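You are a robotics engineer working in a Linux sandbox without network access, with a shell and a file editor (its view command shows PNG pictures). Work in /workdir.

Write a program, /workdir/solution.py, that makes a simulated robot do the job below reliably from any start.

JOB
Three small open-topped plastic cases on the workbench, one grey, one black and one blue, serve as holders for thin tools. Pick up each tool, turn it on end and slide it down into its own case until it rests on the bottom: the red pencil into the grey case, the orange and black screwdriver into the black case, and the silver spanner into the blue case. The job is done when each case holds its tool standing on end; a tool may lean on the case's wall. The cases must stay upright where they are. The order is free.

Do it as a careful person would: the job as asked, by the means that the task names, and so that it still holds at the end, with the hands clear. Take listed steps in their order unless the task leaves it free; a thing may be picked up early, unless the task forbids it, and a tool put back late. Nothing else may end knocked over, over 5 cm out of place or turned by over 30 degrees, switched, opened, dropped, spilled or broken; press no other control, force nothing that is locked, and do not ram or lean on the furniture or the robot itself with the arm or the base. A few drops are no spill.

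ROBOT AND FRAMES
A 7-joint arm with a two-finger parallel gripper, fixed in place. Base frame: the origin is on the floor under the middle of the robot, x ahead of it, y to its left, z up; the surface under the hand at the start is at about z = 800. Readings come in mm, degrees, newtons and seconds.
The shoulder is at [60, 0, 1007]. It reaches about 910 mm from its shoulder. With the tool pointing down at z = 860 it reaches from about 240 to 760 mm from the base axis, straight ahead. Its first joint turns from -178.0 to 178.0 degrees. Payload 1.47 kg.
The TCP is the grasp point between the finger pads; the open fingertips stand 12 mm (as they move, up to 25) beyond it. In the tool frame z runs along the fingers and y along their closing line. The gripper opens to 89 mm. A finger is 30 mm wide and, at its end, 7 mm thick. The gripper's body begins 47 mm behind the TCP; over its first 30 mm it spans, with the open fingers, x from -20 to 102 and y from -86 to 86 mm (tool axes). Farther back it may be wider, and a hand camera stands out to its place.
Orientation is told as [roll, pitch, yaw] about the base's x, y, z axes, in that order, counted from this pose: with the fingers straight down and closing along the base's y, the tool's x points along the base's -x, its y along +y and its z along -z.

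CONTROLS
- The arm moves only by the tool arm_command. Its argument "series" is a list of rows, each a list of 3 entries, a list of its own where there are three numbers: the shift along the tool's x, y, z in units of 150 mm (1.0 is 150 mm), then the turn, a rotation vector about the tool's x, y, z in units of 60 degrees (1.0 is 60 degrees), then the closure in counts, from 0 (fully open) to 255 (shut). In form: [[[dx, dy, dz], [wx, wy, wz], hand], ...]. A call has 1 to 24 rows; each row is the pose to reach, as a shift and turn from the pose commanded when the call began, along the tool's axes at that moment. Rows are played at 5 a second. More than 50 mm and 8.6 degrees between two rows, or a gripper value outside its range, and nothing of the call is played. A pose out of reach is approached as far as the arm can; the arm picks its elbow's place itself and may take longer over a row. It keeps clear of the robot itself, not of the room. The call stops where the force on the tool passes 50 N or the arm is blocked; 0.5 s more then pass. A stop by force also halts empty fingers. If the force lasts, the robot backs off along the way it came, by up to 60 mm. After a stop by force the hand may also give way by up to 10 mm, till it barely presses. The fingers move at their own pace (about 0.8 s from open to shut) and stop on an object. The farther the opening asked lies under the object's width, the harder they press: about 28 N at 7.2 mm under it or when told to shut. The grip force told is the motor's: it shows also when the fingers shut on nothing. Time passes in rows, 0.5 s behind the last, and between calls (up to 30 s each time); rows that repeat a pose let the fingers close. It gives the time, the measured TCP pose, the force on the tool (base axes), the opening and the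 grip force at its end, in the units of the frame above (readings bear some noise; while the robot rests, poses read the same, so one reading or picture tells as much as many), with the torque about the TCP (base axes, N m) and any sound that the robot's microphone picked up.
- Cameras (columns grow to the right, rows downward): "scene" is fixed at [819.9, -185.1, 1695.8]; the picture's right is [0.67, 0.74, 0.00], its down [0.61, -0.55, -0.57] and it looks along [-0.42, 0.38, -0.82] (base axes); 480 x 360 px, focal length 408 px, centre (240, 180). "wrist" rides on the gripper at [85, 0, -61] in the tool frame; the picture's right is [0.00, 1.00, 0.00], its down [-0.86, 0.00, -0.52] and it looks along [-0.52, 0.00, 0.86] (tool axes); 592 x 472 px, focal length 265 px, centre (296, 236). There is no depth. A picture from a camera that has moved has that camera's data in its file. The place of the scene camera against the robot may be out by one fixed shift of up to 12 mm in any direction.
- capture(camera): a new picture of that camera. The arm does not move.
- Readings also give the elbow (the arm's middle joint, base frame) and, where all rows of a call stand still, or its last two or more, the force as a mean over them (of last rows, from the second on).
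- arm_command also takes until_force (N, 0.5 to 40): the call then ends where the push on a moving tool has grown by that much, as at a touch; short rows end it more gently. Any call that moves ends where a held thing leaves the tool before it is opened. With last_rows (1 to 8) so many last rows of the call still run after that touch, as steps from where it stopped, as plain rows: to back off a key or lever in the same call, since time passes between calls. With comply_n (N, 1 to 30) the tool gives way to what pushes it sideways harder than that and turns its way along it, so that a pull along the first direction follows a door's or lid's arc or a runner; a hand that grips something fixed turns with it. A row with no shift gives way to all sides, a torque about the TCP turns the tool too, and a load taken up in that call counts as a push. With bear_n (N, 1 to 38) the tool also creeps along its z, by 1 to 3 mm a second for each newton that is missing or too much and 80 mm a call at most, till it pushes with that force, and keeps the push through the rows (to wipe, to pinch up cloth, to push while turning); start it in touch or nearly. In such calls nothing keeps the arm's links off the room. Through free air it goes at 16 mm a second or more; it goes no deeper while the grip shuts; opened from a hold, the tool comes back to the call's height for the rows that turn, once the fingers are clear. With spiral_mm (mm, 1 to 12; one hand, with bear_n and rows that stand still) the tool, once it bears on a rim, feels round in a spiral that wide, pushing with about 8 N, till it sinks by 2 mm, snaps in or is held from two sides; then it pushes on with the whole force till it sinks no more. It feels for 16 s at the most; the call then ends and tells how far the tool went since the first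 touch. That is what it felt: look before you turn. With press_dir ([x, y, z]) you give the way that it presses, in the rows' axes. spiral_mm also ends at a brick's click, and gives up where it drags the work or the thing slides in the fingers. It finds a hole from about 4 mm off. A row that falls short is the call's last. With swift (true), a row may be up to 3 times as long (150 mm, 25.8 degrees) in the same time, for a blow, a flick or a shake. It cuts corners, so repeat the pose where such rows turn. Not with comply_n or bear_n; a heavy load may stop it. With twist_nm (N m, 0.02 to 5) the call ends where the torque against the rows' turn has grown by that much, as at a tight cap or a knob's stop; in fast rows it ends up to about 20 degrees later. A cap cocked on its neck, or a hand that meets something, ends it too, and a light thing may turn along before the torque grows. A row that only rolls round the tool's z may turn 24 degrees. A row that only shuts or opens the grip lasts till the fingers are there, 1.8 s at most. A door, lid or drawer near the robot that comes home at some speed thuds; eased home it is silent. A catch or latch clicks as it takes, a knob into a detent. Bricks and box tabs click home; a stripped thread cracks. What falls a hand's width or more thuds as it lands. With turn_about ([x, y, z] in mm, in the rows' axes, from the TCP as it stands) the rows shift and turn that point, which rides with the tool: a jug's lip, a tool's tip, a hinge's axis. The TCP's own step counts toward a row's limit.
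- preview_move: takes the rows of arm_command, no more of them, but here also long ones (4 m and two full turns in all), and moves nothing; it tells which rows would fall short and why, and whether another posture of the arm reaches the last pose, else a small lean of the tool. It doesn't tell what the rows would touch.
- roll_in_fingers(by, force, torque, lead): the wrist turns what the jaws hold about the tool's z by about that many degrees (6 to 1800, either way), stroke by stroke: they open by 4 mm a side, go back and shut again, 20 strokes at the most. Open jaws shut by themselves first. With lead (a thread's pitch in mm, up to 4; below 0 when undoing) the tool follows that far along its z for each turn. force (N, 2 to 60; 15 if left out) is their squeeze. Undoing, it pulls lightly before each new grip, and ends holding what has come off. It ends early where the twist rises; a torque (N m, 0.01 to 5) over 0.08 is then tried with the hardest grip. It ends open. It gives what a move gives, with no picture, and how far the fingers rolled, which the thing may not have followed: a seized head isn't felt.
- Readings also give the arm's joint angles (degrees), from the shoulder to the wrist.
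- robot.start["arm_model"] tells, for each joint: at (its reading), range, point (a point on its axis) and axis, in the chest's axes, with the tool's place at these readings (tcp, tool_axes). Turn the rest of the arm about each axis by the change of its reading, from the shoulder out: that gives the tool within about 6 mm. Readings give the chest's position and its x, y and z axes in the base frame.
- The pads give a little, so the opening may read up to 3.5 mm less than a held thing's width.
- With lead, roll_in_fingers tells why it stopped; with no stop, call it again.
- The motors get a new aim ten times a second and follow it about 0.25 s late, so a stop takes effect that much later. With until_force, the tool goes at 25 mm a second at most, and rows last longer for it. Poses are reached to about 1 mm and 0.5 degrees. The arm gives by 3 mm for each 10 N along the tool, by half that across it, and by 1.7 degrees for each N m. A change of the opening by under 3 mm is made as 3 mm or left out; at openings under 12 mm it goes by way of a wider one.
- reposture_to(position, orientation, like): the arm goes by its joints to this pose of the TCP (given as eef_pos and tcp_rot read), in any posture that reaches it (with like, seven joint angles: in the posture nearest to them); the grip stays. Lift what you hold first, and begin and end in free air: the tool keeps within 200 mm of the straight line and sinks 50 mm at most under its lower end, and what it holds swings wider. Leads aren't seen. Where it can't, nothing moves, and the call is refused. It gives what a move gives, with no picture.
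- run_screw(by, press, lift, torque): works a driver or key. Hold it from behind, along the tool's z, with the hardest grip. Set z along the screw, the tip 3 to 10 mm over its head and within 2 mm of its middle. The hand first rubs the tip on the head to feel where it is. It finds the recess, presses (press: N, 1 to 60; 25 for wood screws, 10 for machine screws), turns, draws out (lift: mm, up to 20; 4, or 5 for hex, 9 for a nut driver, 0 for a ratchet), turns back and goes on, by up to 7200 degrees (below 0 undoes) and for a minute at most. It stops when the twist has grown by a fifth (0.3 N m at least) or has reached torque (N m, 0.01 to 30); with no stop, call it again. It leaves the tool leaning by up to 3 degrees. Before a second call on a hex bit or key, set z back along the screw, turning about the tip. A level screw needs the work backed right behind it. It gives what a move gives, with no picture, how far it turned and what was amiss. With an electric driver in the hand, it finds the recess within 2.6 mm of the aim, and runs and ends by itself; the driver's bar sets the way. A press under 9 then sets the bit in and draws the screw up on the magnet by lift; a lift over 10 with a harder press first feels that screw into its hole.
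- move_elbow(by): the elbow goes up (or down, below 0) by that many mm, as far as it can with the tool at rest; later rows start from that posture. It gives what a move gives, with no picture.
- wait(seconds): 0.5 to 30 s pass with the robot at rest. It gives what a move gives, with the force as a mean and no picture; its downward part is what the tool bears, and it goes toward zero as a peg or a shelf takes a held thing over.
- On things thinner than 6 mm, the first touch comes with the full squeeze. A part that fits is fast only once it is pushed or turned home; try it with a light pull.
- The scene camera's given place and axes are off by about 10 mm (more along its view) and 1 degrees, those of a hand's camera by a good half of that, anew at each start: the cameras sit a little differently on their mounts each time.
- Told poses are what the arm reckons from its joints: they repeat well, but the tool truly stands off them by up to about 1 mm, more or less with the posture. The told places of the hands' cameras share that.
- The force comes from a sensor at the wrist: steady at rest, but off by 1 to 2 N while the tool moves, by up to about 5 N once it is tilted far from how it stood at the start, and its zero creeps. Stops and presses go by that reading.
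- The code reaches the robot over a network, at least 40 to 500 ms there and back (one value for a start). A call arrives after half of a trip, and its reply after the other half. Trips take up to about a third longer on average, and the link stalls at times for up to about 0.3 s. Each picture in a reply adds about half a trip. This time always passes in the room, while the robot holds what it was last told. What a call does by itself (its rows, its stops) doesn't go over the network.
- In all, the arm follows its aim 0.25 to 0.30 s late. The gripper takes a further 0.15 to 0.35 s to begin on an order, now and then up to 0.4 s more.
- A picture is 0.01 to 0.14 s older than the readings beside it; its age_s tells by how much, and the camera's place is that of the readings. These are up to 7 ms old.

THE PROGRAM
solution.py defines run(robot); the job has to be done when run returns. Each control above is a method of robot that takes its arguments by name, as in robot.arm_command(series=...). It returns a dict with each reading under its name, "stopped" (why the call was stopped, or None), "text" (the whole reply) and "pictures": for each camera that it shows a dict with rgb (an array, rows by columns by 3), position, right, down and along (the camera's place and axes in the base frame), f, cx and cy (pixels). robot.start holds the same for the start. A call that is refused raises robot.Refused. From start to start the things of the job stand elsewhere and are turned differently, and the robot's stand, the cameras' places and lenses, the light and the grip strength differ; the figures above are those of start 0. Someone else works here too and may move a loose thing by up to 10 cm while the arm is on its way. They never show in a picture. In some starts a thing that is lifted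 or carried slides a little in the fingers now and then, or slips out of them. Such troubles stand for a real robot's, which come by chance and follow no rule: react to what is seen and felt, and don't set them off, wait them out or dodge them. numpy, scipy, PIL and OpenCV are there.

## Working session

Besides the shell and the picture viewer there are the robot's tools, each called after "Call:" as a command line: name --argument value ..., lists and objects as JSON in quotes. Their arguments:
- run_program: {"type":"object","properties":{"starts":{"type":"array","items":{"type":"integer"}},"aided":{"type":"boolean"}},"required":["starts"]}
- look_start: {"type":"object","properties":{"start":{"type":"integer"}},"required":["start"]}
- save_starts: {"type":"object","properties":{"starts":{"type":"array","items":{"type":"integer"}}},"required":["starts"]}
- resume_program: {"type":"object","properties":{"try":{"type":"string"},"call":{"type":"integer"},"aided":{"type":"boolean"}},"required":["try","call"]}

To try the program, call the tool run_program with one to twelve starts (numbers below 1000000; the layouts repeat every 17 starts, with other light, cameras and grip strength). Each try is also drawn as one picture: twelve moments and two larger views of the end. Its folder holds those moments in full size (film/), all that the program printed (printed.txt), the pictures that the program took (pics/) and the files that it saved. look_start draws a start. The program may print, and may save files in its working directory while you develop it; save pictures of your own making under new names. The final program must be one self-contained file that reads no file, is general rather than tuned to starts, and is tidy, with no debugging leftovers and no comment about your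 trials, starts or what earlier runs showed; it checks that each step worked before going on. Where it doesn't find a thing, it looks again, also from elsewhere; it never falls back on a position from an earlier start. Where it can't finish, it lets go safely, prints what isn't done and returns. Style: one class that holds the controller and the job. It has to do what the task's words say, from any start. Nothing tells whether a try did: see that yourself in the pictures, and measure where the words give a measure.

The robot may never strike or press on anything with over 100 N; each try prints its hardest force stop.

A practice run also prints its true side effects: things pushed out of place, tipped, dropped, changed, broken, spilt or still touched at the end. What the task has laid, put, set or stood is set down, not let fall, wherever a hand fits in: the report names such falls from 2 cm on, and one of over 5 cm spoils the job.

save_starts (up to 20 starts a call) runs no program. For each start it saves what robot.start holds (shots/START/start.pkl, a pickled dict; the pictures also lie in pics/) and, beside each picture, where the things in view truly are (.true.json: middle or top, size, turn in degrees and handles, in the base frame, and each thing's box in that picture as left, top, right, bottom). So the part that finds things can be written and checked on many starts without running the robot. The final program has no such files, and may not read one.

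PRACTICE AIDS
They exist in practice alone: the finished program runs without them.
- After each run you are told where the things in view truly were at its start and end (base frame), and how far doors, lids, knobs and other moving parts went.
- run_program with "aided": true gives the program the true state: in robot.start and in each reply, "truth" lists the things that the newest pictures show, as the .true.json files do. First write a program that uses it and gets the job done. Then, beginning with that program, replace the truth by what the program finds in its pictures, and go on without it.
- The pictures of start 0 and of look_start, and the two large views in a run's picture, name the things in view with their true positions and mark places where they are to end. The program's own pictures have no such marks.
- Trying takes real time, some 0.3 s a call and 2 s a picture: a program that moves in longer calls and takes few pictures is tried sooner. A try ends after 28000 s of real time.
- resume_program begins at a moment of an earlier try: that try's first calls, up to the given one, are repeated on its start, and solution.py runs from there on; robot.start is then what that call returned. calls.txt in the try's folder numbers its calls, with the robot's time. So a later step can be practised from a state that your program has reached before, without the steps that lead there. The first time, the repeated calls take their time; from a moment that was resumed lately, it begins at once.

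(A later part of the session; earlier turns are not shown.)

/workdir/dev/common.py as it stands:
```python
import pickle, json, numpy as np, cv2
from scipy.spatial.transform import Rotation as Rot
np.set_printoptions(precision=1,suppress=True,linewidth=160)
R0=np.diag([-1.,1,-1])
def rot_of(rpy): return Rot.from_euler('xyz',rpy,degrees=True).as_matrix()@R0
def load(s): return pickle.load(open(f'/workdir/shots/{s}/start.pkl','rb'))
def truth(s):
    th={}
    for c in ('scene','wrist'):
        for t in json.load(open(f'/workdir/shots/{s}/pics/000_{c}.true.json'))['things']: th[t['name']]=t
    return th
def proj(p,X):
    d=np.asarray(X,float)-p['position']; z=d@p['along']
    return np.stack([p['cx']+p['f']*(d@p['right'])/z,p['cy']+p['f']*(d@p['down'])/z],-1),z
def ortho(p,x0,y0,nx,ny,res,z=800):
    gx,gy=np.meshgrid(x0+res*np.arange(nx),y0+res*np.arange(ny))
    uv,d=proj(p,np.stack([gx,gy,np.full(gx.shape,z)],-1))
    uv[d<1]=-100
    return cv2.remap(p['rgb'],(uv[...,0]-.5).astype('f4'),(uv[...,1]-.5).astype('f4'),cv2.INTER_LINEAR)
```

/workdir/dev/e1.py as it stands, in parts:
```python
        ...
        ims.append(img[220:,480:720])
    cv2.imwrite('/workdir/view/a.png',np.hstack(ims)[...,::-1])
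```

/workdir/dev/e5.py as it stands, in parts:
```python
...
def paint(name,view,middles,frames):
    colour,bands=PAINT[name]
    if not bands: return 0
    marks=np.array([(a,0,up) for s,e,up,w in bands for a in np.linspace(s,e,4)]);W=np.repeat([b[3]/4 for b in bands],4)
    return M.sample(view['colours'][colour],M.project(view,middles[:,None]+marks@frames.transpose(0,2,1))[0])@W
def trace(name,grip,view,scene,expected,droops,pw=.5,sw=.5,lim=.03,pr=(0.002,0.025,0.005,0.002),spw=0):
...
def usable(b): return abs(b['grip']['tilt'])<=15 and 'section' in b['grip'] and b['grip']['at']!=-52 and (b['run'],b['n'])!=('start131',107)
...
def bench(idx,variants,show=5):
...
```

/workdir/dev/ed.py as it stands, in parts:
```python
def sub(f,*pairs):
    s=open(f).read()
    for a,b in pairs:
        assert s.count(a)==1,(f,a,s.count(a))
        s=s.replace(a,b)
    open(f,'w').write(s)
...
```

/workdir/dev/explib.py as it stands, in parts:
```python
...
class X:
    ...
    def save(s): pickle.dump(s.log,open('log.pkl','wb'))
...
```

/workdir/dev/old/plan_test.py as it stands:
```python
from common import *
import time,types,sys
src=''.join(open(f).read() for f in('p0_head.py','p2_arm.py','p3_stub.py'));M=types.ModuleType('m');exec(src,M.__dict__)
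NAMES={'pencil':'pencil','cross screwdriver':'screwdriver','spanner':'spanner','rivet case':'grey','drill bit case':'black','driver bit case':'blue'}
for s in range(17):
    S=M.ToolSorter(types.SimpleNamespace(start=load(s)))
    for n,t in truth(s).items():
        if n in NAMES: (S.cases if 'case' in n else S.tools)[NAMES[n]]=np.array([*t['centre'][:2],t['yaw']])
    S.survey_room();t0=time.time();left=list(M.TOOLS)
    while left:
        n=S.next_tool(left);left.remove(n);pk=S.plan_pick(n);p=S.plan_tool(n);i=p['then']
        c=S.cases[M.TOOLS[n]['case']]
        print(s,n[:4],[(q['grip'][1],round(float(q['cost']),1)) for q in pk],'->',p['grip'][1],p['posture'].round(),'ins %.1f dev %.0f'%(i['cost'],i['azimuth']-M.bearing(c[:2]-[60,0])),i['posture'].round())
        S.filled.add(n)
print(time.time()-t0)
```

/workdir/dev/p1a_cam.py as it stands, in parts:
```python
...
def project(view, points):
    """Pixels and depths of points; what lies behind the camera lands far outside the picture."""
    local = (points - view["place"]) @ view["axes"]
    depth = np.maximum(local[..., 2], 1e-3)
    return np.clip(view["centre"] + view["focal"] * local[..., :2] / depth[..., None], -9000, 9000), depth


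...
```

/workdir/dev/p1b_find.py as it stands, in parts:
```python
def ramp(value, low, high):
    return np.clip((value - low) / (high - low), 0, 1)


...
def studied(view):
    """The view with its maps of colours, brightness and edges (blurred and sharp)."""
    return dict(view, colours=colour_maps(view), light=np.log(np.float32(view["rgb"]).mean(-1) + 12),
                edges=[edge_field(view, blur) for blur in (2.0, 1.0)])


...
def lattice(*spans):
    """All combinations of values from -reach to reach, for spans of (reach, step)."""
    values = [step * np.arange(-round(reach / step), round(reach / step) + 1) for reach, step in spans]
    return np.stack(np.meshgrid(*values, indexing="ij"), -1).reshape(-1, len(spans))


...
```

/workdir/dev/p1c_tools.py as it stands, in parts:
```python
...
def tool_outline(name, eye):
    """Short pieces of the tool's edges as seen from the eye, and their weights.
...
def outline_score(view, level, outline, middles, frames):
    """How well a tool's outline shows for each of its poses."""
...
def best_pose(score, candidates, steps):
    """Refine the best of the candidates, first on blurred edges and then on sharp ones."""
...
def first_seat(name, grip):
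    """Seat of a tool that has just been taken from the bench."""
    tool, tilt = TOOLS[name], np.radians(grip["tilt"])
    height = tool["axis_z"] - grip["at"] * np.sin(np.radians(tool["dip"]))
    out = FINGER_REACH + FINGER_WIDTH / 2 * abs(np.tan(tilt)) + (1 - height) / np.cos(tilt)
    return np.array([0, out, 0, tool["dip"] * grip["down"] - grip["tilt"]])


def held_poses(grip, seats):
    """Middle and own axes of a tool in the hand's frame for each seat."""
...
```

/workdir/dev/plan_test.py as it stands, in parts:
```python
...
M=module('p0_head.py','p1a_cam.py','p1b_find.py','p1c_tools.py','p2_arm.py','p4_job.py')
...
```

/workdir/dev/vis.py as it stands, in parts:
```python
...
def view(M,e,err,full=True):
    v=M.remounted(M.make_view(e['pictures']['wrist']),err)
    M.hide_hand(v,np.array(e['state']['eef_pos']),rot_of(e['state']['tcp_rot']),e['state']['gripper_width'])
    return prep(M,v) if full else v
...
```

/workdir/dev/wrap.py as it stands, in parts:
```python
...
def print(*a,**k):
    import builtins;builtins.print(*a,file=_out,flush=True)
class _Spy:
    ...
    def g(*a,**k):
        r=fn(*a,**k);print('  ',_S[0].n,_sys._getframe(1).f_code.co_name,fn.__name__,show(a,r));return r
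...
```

```bash
cd /workdir/dev; cat e2.py; echo ------; cat e5.py; echo ------; cat e6.py; echo -----; cat summ2.py; echo ----; cat calls.py; echo ----; cat replay.py; cat ed.py; cat plan_test.py; cat m_shift.py; ls /workdir /workdir/*/ | head -80
```

```text
from e1 import *
B=[]
for run,L in list(logs('00[89]*'))+list(logs('01*')):
    for i,e in enumerate(L):
        if e['pictures'] and 'see_seat' in e['stack'] and e['held'] and 'wrist' in e['pictures']:
            nm,g,seat=held(e)
            if nm not in e['truth'] or e['state']['gripper_width']<3: continue
            v,p,R=hview(e);t=e['truth'][nm];c=R.T@(t['centre']-p);h=R.T@(t['handles'][0]-p) if t.get('handles') else None
            first=e['state']['eef_pos'][2]<850;sc=None
            for x in L[i+1:i+2]:
                if x['pictures'] and 'scene' in x['pictures'] and 'line_up' in x['stack']:
                    case=M.TOOLS[nm]['case'];sv=M.studied(M.make_view(x['pictures']['scene']))
                    pl,s=M.find_case(case,[sv],e['cases'][case][:2],60)[0]
                    if s>.55:
                        sv=M.make_view(x['pictures']['scene']);sv['place']=sv['place']+(e['cases'][case]-pl)*[1,1,0]
                        sc=dict(sv,place=(sv['place']-p)@R,axes=R.T@sv['axes'])
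            B.append(dict(run=run[4:],n=e['n'],name=nm,grip=g,prev=seat,view=v,scene=sc,c=c,h=h,first=first,R=R,t=t))
pickle.dump(B,open('held_B.pkl','wb'));print(len(B),sum(b['scene'] is not None for b in B))
------
from plan_test import *
import collections,multiprocessing as mp,cv2
cv2.setNumThreads(1)
B=pickle.load(open('held_B.pkl','rb'))
PAINT=dict(pencil=('red',[(-58,0,3,.25),(0,70,3,.25),(-125,-90,0,-.5),(88,125,0,-.5)]),
           screwdriver=('neutral',[(-21,-5,12,-1),(-70,-29,15,1)]),spanner=('neutral',[]))
def paint(name,view,middles,frames):
    colour,bands=PAINT[name]
    if not bands: return 0
    marks=np.array([(a,0,up) for s,e,up,w in bands for a in np.linspace(s,e,4)]);W=np.repeat([b[3]/4 for b in bands],4)
    return M.sample(view['colours'][colour],M.project(view,middles[:,None]+marks@frames.transpose(0,2,1))[0])@W
def trace(name,grip,view,scene,expected,droops,pw=.5,sw=.5,lim=.03,pr=(0.002,0.025,0.005,0.002),spw=0):
    middle, frame = (a[0] for a in M.held_poses(grip, expected[None]))
    outline = M.tool_outline(name, (view["place"] - middle) @ frame)
    if scene is not None and sw: so=M.tool_outline(name, (scene["place"] - middle) @ frame)
    def score(seats, level):
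        change = np.abs(seats - expected)
        change[:, 1] = np.maximum(change[:, 1] - 0.3 * change[:, 3], 0)
        poses = M.held_poses(grip, seats)
        s=M.outline_score(view, level, outline, *poses) + pw*paint(name,view,*poses) - change @ pr
        s=s-lim*np.maximum(seats[:,1]-25-15*np.abs(np.tan(np.radians(seats[:,3]))),0)
        if scene is not None and sw: s=s+sw*M.outline_score(scene,level,so,*poses)+spw*paint(name,scene,*poses)
        return s
    seats = M.lattice((26, 2), (9, 3), (1, 1), (np.ptp(droops) / 2, 1.2)) + [*expected[:2], 0, np.mean(droops)]
    return M.best_pose(score, seats, (0.8, 1, 0.5, 0.7))
def usable(b): return abs(b['grip']['tilt'])<=15 and 'section' in b['grip'] and b['grip']['at']!=-52 and (b['run'],b['n'])!=('start131',107)
def one(a):
    i,variants=a;b=B[i];g=b['grip'];exp=M.first_seat(b['name'],g);v=M.studied(dict(b['view'],open=np.ones_like(b['view']['open'])));sc=b['scene'] and M.studied(b['scene']);out=[]
    for kw in variants:
        seat,s=trace(b['name'],g,v,sc,exp,np.subtract((-8,8) if b['first'] else (-15,45),g['tilt']),**kw)
        m,f=(a[0] for a in M.held_poses(g,seat[None]))
        e=m-b['c'] if b['name']!='screwdriver' else m-57*f[:,0]-b['h']
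        out.append((np.hypot(e[1],e[2]),s,b['run'],b['n'],e.round(),seat.round()))
    return out
def bench(idx,variants,show=5):
    with mp.Pool(2) as P: R=P.map(one,[(i,variants) for i in idx],4)
    for k,kw in enumerate(variants):
        print(kw)
        for name in M.TOOLS:
            v=[r[k] for i,r in zip(idx,R) if B[i]['name']==name]
            if not v: continue
            e=np.array([x[0] for x in v]);sc=np.sort([x[1] for x in v]);print('  ',name,len(v),'err med %.1f p90 %.1f'%(np.median(e),np.percentile(e,90)),'low',sc[:3].round(2).tolist(),'med %.2f'%np.median(sc))
            for x in sorted(v,key=lambda x:-x[0])[:5]:
                if x[0]>show: print('        %.1f %.2f'%x[:2],*x[2:])
if __name__=='__main__':
    idx=[i for i,b in enumerate(B) if usable(b) and b['name']!='spanner' and (b['grip']['tilt'] or i%3==0 or b['run'] in('start107','start116','start117','start128'))]
    print(len(idx));bench(idx,[dict(pw=.3,sw=0),dict(pw=.6,sw=0),dict(pw=1,sw=0)])
------
from e5 import *
X=[]
for b in B:
    if b['name']!='screwdriver' or not usable(b): continue
    g=b['grip'];d=np.degrees(np.arctan2((b['h']-b['c'])[2],-(b['h']-b['c'])[0]))
    # seat from truth of the handle point, with out as first seated
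    exp=M.first_seat('screwdriver',g);v=b['view']
    seats=M.lattice((20,1),(0,1),(1,1),(25,.5))+exp
    m,f=M.held_poses(g,seats);k=np.argmin(np.linalg.norm(m-57*f[:,:,0]-b['h'],axis=1));m,f=m[k],f[k]
    pts=m+np.array([(-8,0,12),(-14,0,12),(-19,0,12),(-34,0,14),(-48,0,16),(-62,0,16)])@f.T
    c=M.sample(cv2.GaussianBlur(np.float32(v['rgb']),(0,0),1),M.project(v,pts[None])[0])[0]
    X.append(c[:,0]-c[:,2])
print(np.percentile(X,[0,2,10,50,90,98,100],axis=0).round())
-----
import sys,glob,re,numpy as np
for d in sorted(glob.glob('/workdir/runs/'+sys.argv[1]+'*'),key=lambda d:(d.split('/')[-1][:3],int(d.split('start')[1]))):
    try: L=open(d+'/dev.txt').read().split('\n')
    except OSError: continue
    print('==',d.split('/')[-1],[l for l in L if l.startswith('time')][0][:20],' '.join('%s:%s/%s'%(m[1][:4],m[2],m[3]) for l in L for m in [re.search(r'change_in_case (\w+) (\d+) tilt (\d+)',l)] if m),'feet',[l.split()[-1] for l in L if 'foot_height' in l],
          'grips',sorted({m[1][:4]+m[2] for l in L for m in [re.search(r'trace_held (\w+) (-?\d+)',l)] if m}))
    for l in L:
        m=re.search(r'(find_case|find_tool|trace_tool) (\w+) err \[(.*?)\] (-?[\d.]+)',l);show=False
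        if m:
            e=np.abs(np.array(m[3].split(),float));sc=float(m[4]);scene='case_has_moved' in l or '<dictcomp>' in l or 'align_scene' in l
            if scene: show='case_has_moved' in l and sc>.7 and e[:2].max()>16
            elif 'seek_tool trace_tool' in l: show=e.max()>5 and sc>.72
            else: show=e[:2].max()>5 or e[2]>4 or sc<dict(find_case=.62,find_tool=.68,trace_tool=.45)[m[1]]
            scene0='survey find_tool' in l or scene
        elif 'trace_held' in l:
            m=re.search(r'seat \[(.*?)\] (-?[\d.]+) err (\[(.*?)\])?',l);st=np.array(m[1].split(),float)
            show=float(m[2])<.38 or (m[4] and np.abs(np.array(m[4].split(),float)).max()>5) or abs(st[0])>8 or abs(st[3])>19
        elif 'calibrate' in l: scene0=False;show=int(re.search(r'(\d+)\)\)',l)[1])<800
        elif 'change_in_case' in l or 'foot_height' in l or 'stands in' in l or l.startswith('time') or not l.strip(): pass
        else: show=True
        if show and 'PICK' in l: l=l.replace("'",'')
        if show: print('  ',re.sub(r'\s+',' ',l)[:170])
----
import pickle,sys,glob
run=glob.glob('/workdir/runs/*start'+sys.argv[1])[-1] if '_' not in sys.argv[1] else '/workdir/runs/'+sys.argv[1]
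L=pickle.load(open(run+'/log.pkl','rb'));name=sys.argv[4] if len(sys.argv)>4 else None
for i in range(int(sys.argv[2]),min(int(sys.argv[3])+1,len(L))):
    e=L[i];s=e['state'];t=e['truth'].get(name)
    print(i,s['time'],e['call'][:7],'/'.join(x for x in e['stack'][:4] if x not in('<genexpr>','hop','follow','wrist_view'))[:32],[round(v) for v in s['eef_pos']],[round(v) for v in s['tcp_rot']],s['gripper_width'],'F',s['wrist_force'][2],(e['stopped'] or '')[8:45],t and ([round(v) for v in t['centre']],t['yaw'],t['tilt']) or '')
----
from plan_test import *
def at(run,n):
    L=pickle.load(open(f'/workdir/runs/{run}/log.pkl','rb'));s=int(run.split('start')[1])%17
    S=setup(s,False);e=L[n];S.state=e['state'];S.cases=dict(e['cases']);S.tools=dict(e['tools']);S.filled=set(e['filled']);S.held=e['held'];S.mount_error=e['err'];S.survey_room();return S,L
def sub(f,*pairs):
    s=open(f).read()
    for a,b in pairs:
        assert s.count(a)==1,(f,a,s.count(a))
        s=s.replace(a,b)
    open(f,'w').write(s)
def between(f,a,b,new):
    s=open(f).read();i=s.index(a);j=s.index(b,i) if b else len(s)
    open(f,'w').write(s[:i]+new+s[j:])
from vis import *
M=module('p0_head.py','p1a_cam.py','p1b_find.py','p1c_tools.py','p2_arm.py','p4_job.py')
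NAMES={'pencil':'pencil','cross screwdriver':'screwdriver','spanner':'spanner','rivet case':'grey','drill bit case':'black','driver bit case':'blue'}
def setup(s,know=True):
    S=M.ToolSorter(types.SimpleNamespace(start=load(s),Refused=OSError))
    for n,t in truth(s).items():
        if n in NAMES and know: (S.cases if 'case' in n else S.tools)[NAMES[n]]=np.array([*t['centre'][:2],t['yaw']])
    S.survey_room();return S
if __name__=='__main__':
  for s in range(17):
    S=setup(s,False)
    if s in (0,5,6,16):
      def travel(q):
        st,c=S.route(q);print('    sweep',q.round(),len(st),round(c,1));S.state=dict(S.state,**{'joint angles':q});return False
      S.travel=travel
      for sw in M.SWEEPS: S.sweep(sw)
    S=setup(s);t0=time.time();left=list(M.TOOLS);out=''
    while left:
        n=S.next_tool(left);left.remove(n);p=S.plan_tool(n);g=p['grip'];seat=M.first_seat(n,g);i=S.plan_insertion(n,g,seat)
        cn=M.TOOLS[n]['case'];c=S.cases[cn];pos,fr=S.resting_pose(n,g,seat,i['azimuth'])
        sp=np.vstack([M.finger_spheres(g['width']),M.HAND_SPHERES]);gap=M.box_distance(pos+sp[:,:3]@fr.T,c,M.CASES[cn],800+M.CASES[cn][2])-sp[:,3]
        out+=' | %s %d %.1f ins %.1f gap %.0f/%.0f'%(n[:4],g['at'],p['cost'],i['cost'],gap[:16].min(),gap[16:].min())
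        S.filled.add(n)
    print(s,out,'%.0fs'%(time.time()-t0))

_stow=ToolSorter.stow;_done=set()
def stow(s,name):
    if name not in _done:
        _done.add(name);rng=np.random.default_rng(int(abs(s.position[0]*10)))
        case=TOOLS[name]['case'];s.empty_case=(s.seek_case(case),s.cases[case]);s.seek_tool(name)
        tilt,skew=[(42,0),(30,0),(30,25),(42,0),(42,25),(0,25)][rng.integers(6)]
        ways=[dict(at=at,width=w,down=d,tilt=t,skew=k,cost=rng.uniform(0,10)) for (at,w),d,t,k in itertools.product(TOOLS[name]['holds'],(-1,1),{tilt,-tilt},{skew,-skew})]
        s.pick(name,s.plan_pick(name,ways));s.rise(LIFT);s.lay_down();s.stands_in_case(name)
        global ways_to_grip
        _w=ways_to_grip
        ways_to_grip=lambda n:[g for g in _w(n) if g['tilt']]
        try: return _stow(s,name)
        finally: ways_to_grip=_w
    _stow(s,name)
ToolSorter.stow=stow
/workdir:
dev
pics
runs
shots
solution.py
start0
view

/workdir/dev/:
__pycache__
a1.py
a2.py
a3.py
a4.py
a5.py
b1.py
b2.py
b3.py
b4.py
b5.py
b6.py
b7.py
b8.py
b9.py
bench_T.pkl
build.sh
c1.py
c2.py
cal.pkl
calls.py
cand0.pkl
cand1.pkl
chg.pkl
common.py
d1.py
d2.py
d3.py
d4.py
d5.py
d6.py
d7.py
d8.py
d9.py
e1.py
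e2.py
e3.py
e4.py
e5.py
e6.py
ed.py
explib.py
f1.py
f2.py
f3.py
f4.py
f5.py
f6.py
g1.py
g2.py
g3.py
g4.py
h0.py
h1.py
h2.py
h3.py
h4.py
h5.py
held_B.pkl
m_shift.py
old
p0_head.py
p1a_cam.py
p1b_find.py
p1c_tools.py
p2_arm.py
p3_stub.py
p4_aided.py
p4_job.py
plan_test.py
```

```bash
cd /workdir/dev; python - <<'E'
from ed import *
sub('e5.py',("screwdriver=('neutral',[(-21,-5,12,-1),(-70,-29,15,1)])","screwdriver=('warm',[(-17,-5,12,1),(-62,-31,15,-1)])"),
("def one(a):","def studied(v):\n    v=M.studied(v);c=cv2.GaussianBlur(np.float32(v['rgb']),(0,0),1);v['colours']['warm']=M.ramp(c[...,0]-c[...,2],25,55);return v\ndef one(a):"),
("v=M.studied(dict(b['view'],open=np.ones_like(b['view']['open'])));sc=b['scene'] and M.studied(b['scene'])","v=studied(dict(b['view'],open=np.ones_like(b['view']['open'])));sc=b['scene'] and studied(b['scene'])"))
E
cat > e7.py <<'E'
from e5 import *
idx=[i for i,b in enumerate(B) if usable(b) and b['name']=='screwdriver']
print(len(idx));bench(idx,[dict(pw=0,sw=0),dict(pw=.2,sw=0),dict(pw=.4,sw=0),dict(pw=.3,sw=.5)],4)
E
time python e7.py
```

```text
122
{'pw': 0, 'sw': 0}
   screwdriver 122 err med 1.2 p90 2.4 low [0.32, 0.34, 0.35] med 0.50
        30.8 0.37 start117 226 [-28.   2.  31.] [-27.   9.   2.  15.]
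        23.5 0.66 start128 180 [ -5.   0. -24.] [-2. 14.  0.  3.]
        21.2 0.34 start117 161 [ 4. -0. 21.] [ 8. 17. -0.  8.]
        8.8 0.32 start107 69 [19. -0. -9.] [ 7. 14.  0. 17.]
{'pw': 0.2, 'sw': 0}
   screwdriver 122 err med 1.2 p90 2.4 low [0.51, 0.52, 0.54] med 0.70
        9.8 0.63 start107 57 [ 23.   1. -10.] [16. 10.  1.  8.]
        8.9 0.52 start107 69 [19. -0. -9.] [ 7. 13.  0. 18.]
        6.2 0.63 start107 130 [13.  3. -5.] [ 6. 13.  3.  9.]
{'pw': 0.4, 'sw': 0}
   screwdriver 122 err med 1.2 p90 2.4 low [0.7, 0.71, 0.72] med 0.89
        9.8 0.83 start107 57 [ 23.   1. -10.] [16. 10.  1.  8.]
        8.7 0.72 start107 69 [19. -0. -9.] [ 7. 13.  0. 17.]
        7.9 0.76 start107 59 [18.  0. -8.] [12. 12.  1.  8.]
        6.3 0.83 start107 130 [13.  3. -5.] [ 6. 13.  3.  9.]
{'pw': 0.3, 'sw': 0.5}
   screwdriver 122 err med 1.2 p90 2.3 low [0.61, 0.61, 0.62] med 0.80
        9.8 0.73 start107 57 [ 23.   1. -10.] [16. 10.  1.  8.]
        8.7 0.62 start107 69 [19. -0. -9.] [ 7. 13.  0. 17.]
real	3m1.014s
user	5m19.989s
sys	0m29.950s
```

```bash
cd /workdir/dev; cat vis.py | head -40; cat > e8.py <<'E'
from e5 import *
ims=[]
for run,n in (('start107',57),('start107',69),('start107',130),('start128',180)):
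    b=[b for b in B if b['run']==run and b['n']==n][0];g=b['grip'];v=studied(dict(b['view'],open=np.ones_like(b['view']['open'])))
    exp=M.first_seat(b['name'],g);seat,s=trace(b['name'],g,v,None,exp,np.subtract((-8,8) if b['first'] else (-15,45),g['tilt']),pw=.3,sw=0)
    print(g,exp,seat,b['first'],b['c'],b['h'],b['t'])
    m,f=(a[0] for a in M.held_poses(g,seat[None]));o=M.tool_outline(b['name'],(v['place']-m)@f)[0]
    im=cv2.resize(v['rgb'],None,fx=2,fy=2)
    for p in o:
        q=M.project(v,m+p@f.T)[0]*2+.5;cv2.line(im,tuple(np.int32(q[0])),tuple(np.int32(q[1])),(0,255,0),1)
    ims.append(im[:,380:800])
from PIL import Image;Image.fromarray(np.hstack(ims)).save('/workdir/view/a.png')
E
python e8.py
```

```text
from common import *
import types,glob,time,sys,os
def module(*files):
    M=types.ModuleType('m');exec(compile(''.join(open('/workdir/dev/'+f).read() for f in files),'src','exec'),M.__dict__);return M
def logs(pat='00[567]*'):
    for d in sorted(glob.glob('/workdir/runs/'+pat)):
        if os.path.exists(d+'/log.pkl'): yield d.split('/')[-1],pickle.load(open(d+'/log.pkl','rb'))
def wrist(L): return [e for e in L if e['pictures'] and 'wrist' in e['pictures']]
def cal(M,name,L):
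    f='/workdir/dev/cal.pkl';C=pickle.load(open(f,'rb')) if os.path.exists(f) else {}
    if name not in C:
        W=wrist(L);C[name]=M.calibrate([M.make_view(w['pictures']['wrist']) for w in W[:1]+[w for w in W[1:] if w['state']['eef_pos'][2]>1000 and w['state']['gripper_width']>50][:8]])[0];pickle.dump(C,open(f,'wb'))
    return C[name]
def prep(M,v):
    v['light']=np.log(np.float32(v['rgb']).mean(-1)+12);v['colours']=M.colour_maps(v);v['edges']=[M.edge_field(v,b) for b in (2.,1.)];return v
def view(M,e,err,full=True):
    v=M.remounted(M.make_view(e['pictures']['wrist']),err)
    M.hide_hand(v,np.array(e['state']['eef_pos']),rot_of(e['state']['tcp_rot']),e['state']['gripper_width'])
    return prep(M,v) if full else v
def tplace(t): return np.array([*t['centre'][:2],t['yaw']],float)
def first_truth(L):
    T={}
    for e in L:
        for n,t in e['truth'].items(): T.setdefault(n,t)
    return T
def wview(M,e):
    v=M.remounted(M.make_view(e['pictures']['wrist']),e['err'])
    v['hand']=(np.array(e['state']['eef_pos']),rot_of(e['state']['tcp_rot']),e['state']['gripper_width']);M.hide_hand(v);return M.studied(v)
{'tilt': 0, 'at': 38, 'down': -1, 'width': 6, 'section': (0, 18), 'cost': 0} [ 0.  13.8  0.  -2. ] [16.3 10.4  1.1  8.5] False [-45.8   0.3  20.2] [-100.9   -0.2   31.8] {'name': 'cross screwdriver', 'centre': [300.0, 815.0, 1039.0], 'size': [204.0, 34.0, 31.0], 'yaw': -82.0, 'tilt': 95, 'foot_top_z': [936.0, 1142.0], 'handles': [[299.0, 821.0, 983.0]]}
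{'tilt': 0, 'at': 38, 'down': -1, 'width': 6, 'section': (0, 18), 'cost': 0} [ 0.  13.8  0.  -2. ] [ 6.9 13.5  0.5 17.4] False [-50.5   1.   28.7] [-103.2    0.6   48.6] {'name': 'cross screwdriver', 'centre': [300.0, 820.0, 1040.0], 'size': [204.0, 34.0, 31.0], 'yaw': -81.0, 'tilt': 103, 'foot_top_z': [937.0, 1144.0], 'handles': [[298.0, 832.0, 985.0]]}
{'tilt': 0, 'at': 38, 'down': -1, 'width': 6, 'section': (0, 18), 'cost': 0} [ 0.  13.8  0.  -2. ] [ 6.  13.2  3.1  8.6] False [-45.   -0.   27.5] [-100.9   -0.4   31.6] {'name': 'cross screwdriver', 'centre': [298.0, 821.0, 1045.0], 'size': [204.0, 34.0, 31.0], 'yaw': 102.0, 'tilt': 93, 'foot_top_z': [942.0, 1148.0], 'handles': [[298.0, 818.0, 989.0]]}
{'tilt': -15, 'at': 38, 'down': -1, 'width': 6, 'section': (0, 18), 'cost': 18.0, 'skew': 0} [ 0.  17.5  0.  13. ] [ 2.6 19.5  0.4 13.9] False [-35.9  -0.5  33.2] [-91.3  -0.   42.1] {'name': 'cross screwdriver', 'centre': [625.0, 534.0, 1046.0], 'size': [204.0, 34.0, 31.0], 'yaw': 40.0, 'tilt': 94, 'foot_top_z': [944.0, 1149.0], 'handles': [[622.0, 531.0, 990.0]]}
```

View /workdir/view/a.png

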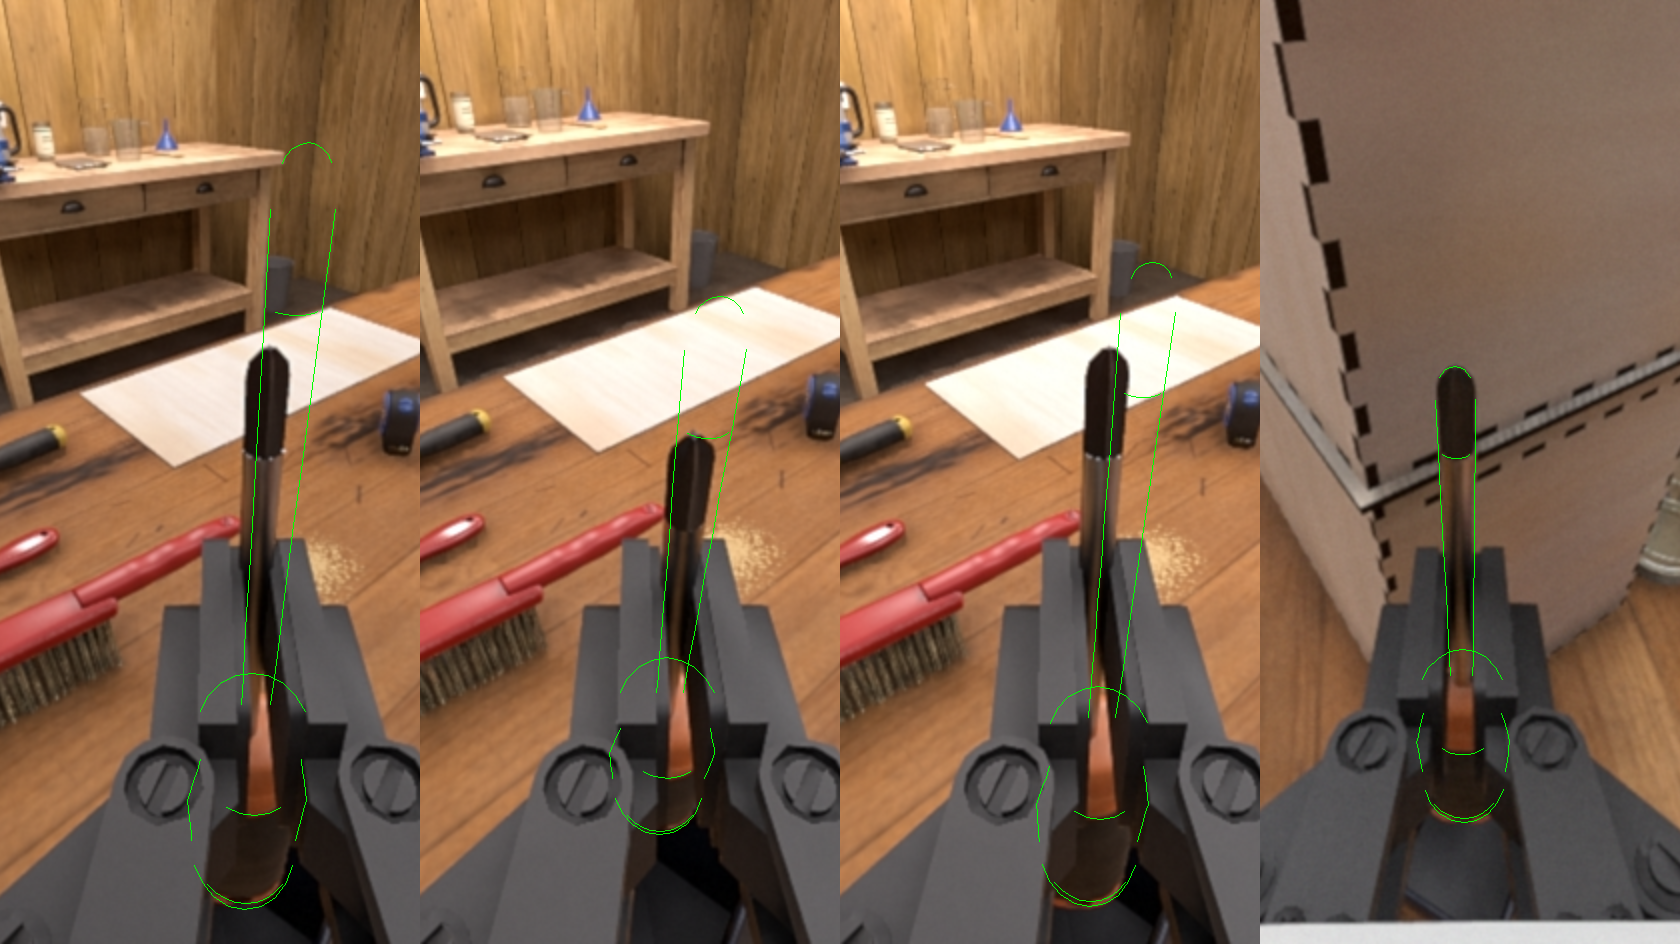

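```bash
cd /workdir/dev; cat > e9.py <<'E'
from e5 import *
import e5
def held_poses(grip, seats):
    along, out, sideways, droop = seats.T[:4]
    skew=seats[:,4] if seats.shape[1]>4 else 0*along
    axes = np.column_stack([np.cos(np.radians(droop)), np.radians(skew), -np.sin(np.radians(droop))])
    middles = np.column_stack([0 * along, sideways, out]) + axes * (along + grip["at"] * grip["down"])[:, None]
    heads, ups = -grip["down"] * axes, np.cross([0, 1, 0], axes)
    return middles, np.stack([heads, np.cross(ups, heads), ups], -1)
M.held_poses=held_poses
def trace(name,grip,view,scene,expected,droops,pw=.3,lim=.03,pr=(0.002,0.025,0.005,0.002,.01),side=(1,1),skew=(0,1),ss=.4):
    expected=np.r_[expected,0]
    middle, frame = (a[0] for a in M.held_poses(grip, expected[None]))
    outline = M.tool_outline(name, (view["place"] - middle) @ frame)
    def score(seats, level):
        change = np.abs(seats - expected)
        change[:, 1] = np.maximum(change[:, 1] - 0.3 * change[:, 3], 0)
        poses = M.held_poses(grip, seats)
        s=M.outline_score(view, level, outline, *poses) + pw*paint(name,view,*poses) - change @ pr
        return s-lim*np.maximum(seats[:,1]-25-15*np.abs(np.tan(np.radians(seats[:,3]))),0)
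    seats = M.lattice((26, 2), (9, 3), side, (np.ptp(droops) / 2, 1.2),skew) + [*expected[:2], 0, np.mean(droops),0]
    return M.best_pose(score, seats, (0.8, 1, 0.5, 0.7,ss))
e5.trace=trace
if __name__=='__main__':
    idx=[i for i,b in enumerate(B) if usable(b) and (i%5==0 or b['run'] in('start107','start133','start120') or (b['run'],b['n']) in(('start117',226),('start128',180),('start117',161)))]
    print(len(idx));bench(idx,[dict(ss=1e-6),dict(side=(3,1.5),ss=1e-6),dict(),dict(side=(3,1.5))],4)
E
time python e9.py
```

```text
102
{'ss': 1e-06}
   pencil 28 err med 1.2 p90 4.7 low [0.37, 0.47, 0.55] med 0.82
        13.9 0.37 start120 105 [ -3.  -3. -14.] [-1. 24. -1.  5.  0.]
        5.8 0.63 start133 110 [-2.  3.  5.] [ -0.  27.   1. -11.   0.]
        5.6 0.55 start133 117 [-1.  2.  5.] [  2.  27.   1. -11.   0.]
        4.3 0.79 start119 187 [ 7.  0. -4.] [ 5. 22.  0. 16.  0.]
   screwdriver 45 err med 1.3 p90 2.9 low [0.61, 0.62, 0.66] med 0.77
        9.8 0.73 start107 57 [ 23.   1. -10.] [16. 10.  1.  8.  0.]
        8.7 0.62 start107 69 [19. -0. -9.] [ 7. 13.  0. 17.  0.]
        7.9 0.66 start107 59 [18.  0. -8.] [12. 12.  1.  8.  0.]
        6.2 0.73 start107 130 [13.  3. -5.] [ 6. 13.  3.  9.  0.]
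   spanner 29 err med 1.3 p90 3.2 low [0.49, 0.5, 0.53] med 0.67
        4.1 0.81 start102 48 [ 2.  0. -4.] [ 3. 27. -1. 28.  0.]
        4.0 0.59 start121 186 [ 0. -1.  4.] [  1.  26.  -0. -10.   0.]
{'side': (3, 1.5), 'ss': 1e-06}
   pencil 28 err med 1.2 p90 4.4 low [0.37, 0.47, 0.55] med 0.82
        14.3 0.37 start120 105 [ -2.  -3. -14.] [-1. 23. -1.  5.  0.]
        5.8 0.63 start133 110 [-2.  3.  5.] [ -1.  27.   1. -11.   0.]
        4.6 0.55 start133 117 [1. 2. 4.] [  3.  25.   1. -10.   0.]
        4.3 0.79 start119 187 [ 7.  0. -4.] [ 5. 22.  0. 16.  0.]
   screwdriver 45 err med 1.4 p90 4.3 low [0.61, 0.64, 0.66] med 0.77
        9.8 0.73 start107 57 [ 23.   1. -10.] [16. 10.  1.  8.  0.]
        7.5 0.69 start107 47 [18.  1. -7.] [17. 12.  2.  5.  0.]
        6.3 0.73 start107 130 [13.  4. -5.] [ 6. 13.  3.  9.  0.]
        5.9 0.68 start107 59 [14.  3. -5.] [ 7. 13.  3.  9.  0.]
        5.2 0.68 start107 45 [ 9.  2. -5.] [ 8. 16.  2.  4.  0.]
   spanner 29 err med 1.3 p90 3.3 low [0.5, 0.52, 0.53] med 0.67
        4.1 0.81 start102 48 [ 2.  0. -4.] [ 3. 27. -1. 28.  0.]
        4.0 0.59 start121 186 [ 0. -1.  4.] [  1.  26.  -0. -10.   0.]
{}
   pencil 28 err med 1.9 p90 4.7 low [0.47, 0.61, 0.62] med 0.83
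        14.4 0.47 start120 105 [ -2.  -4. -14.] [-1. 23. -2.  5.  1.]
        6.6 0.67 start133 117 [2. 0. 7.] [ 5. 24.  1. -7.  1.]
        5.3 0.76 start133 110 [-2.  1.  5.] [ -1.  27.   1. -11.   2.]
        4.4 0.78 start119 187 [ 7.  0. -4.] [ 5. 22.  0. 16.  0.]
        4.2 0.73 start120 126 [ 0. -2.  4.] [ 1. 23. -2.  3.  1.]
   screwdriver 45 err med 1.6 p90 2.7 low [0.62, 0.63, 0.66] med 0.82
        9.5 0.63 start107 69 [20. -1. -9.] [ 8. 13.  2. 17.  1.]
   spanner 29 err med 1.5 p90 3.0 low [0.53, 0.57, 0.62] med 0.79
        5.4 0.68 start121 186 [ 0. -1.  5.] [ 2. 26. -0. -9.  1.]
        4.3 0.85 start102 48 [ 2.  1. -4.] [ 4. 27. -1. 28. -0.]
{'side': (3, 1.5)}
   pencil 28 err med 1.7 p90 5.1 low [0.47, 0.6, 0.62] med 0.83
        13.2 0.47 start120 105 [ -3.  -4. -12.] [-1. 24. -2.  5.  1.]
        6.6 0.67 start133 117 [2. 0. 7.] [ 5. 24.  1. -7.  1.]
        5.3 0.76 start133 110 [-2.  1.  5.] [ -1.  27.   1. -11.   2.]
        5.0 0.67 start133 112 [-2. -0.  5.] [ -0.  27.   1. -11.   2.]
        4.4 0.78 start119 187 [ 7.  0. -4.] [ 5. 22.  0. 16.  0.]
   screwdriver 45 err med 1.6 p90 2.6 low [0.62, 0.66, 0.73] med 0.82
   spanner 29 err med 1.5 p90 2.7 low [0.53, 0.57, 0.62] med 0.79
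        5.4 0.68 start121 186 [ 0. -1.  5.] [ 2. 26. -0. -9.  1.]
        4.3 0.85 start102 48 [ 2.  1. -4.] [ 4. 27. -1. 28. -0.]
real	4m12.310s
user	7m42.223s
sys	0m35.343s
```

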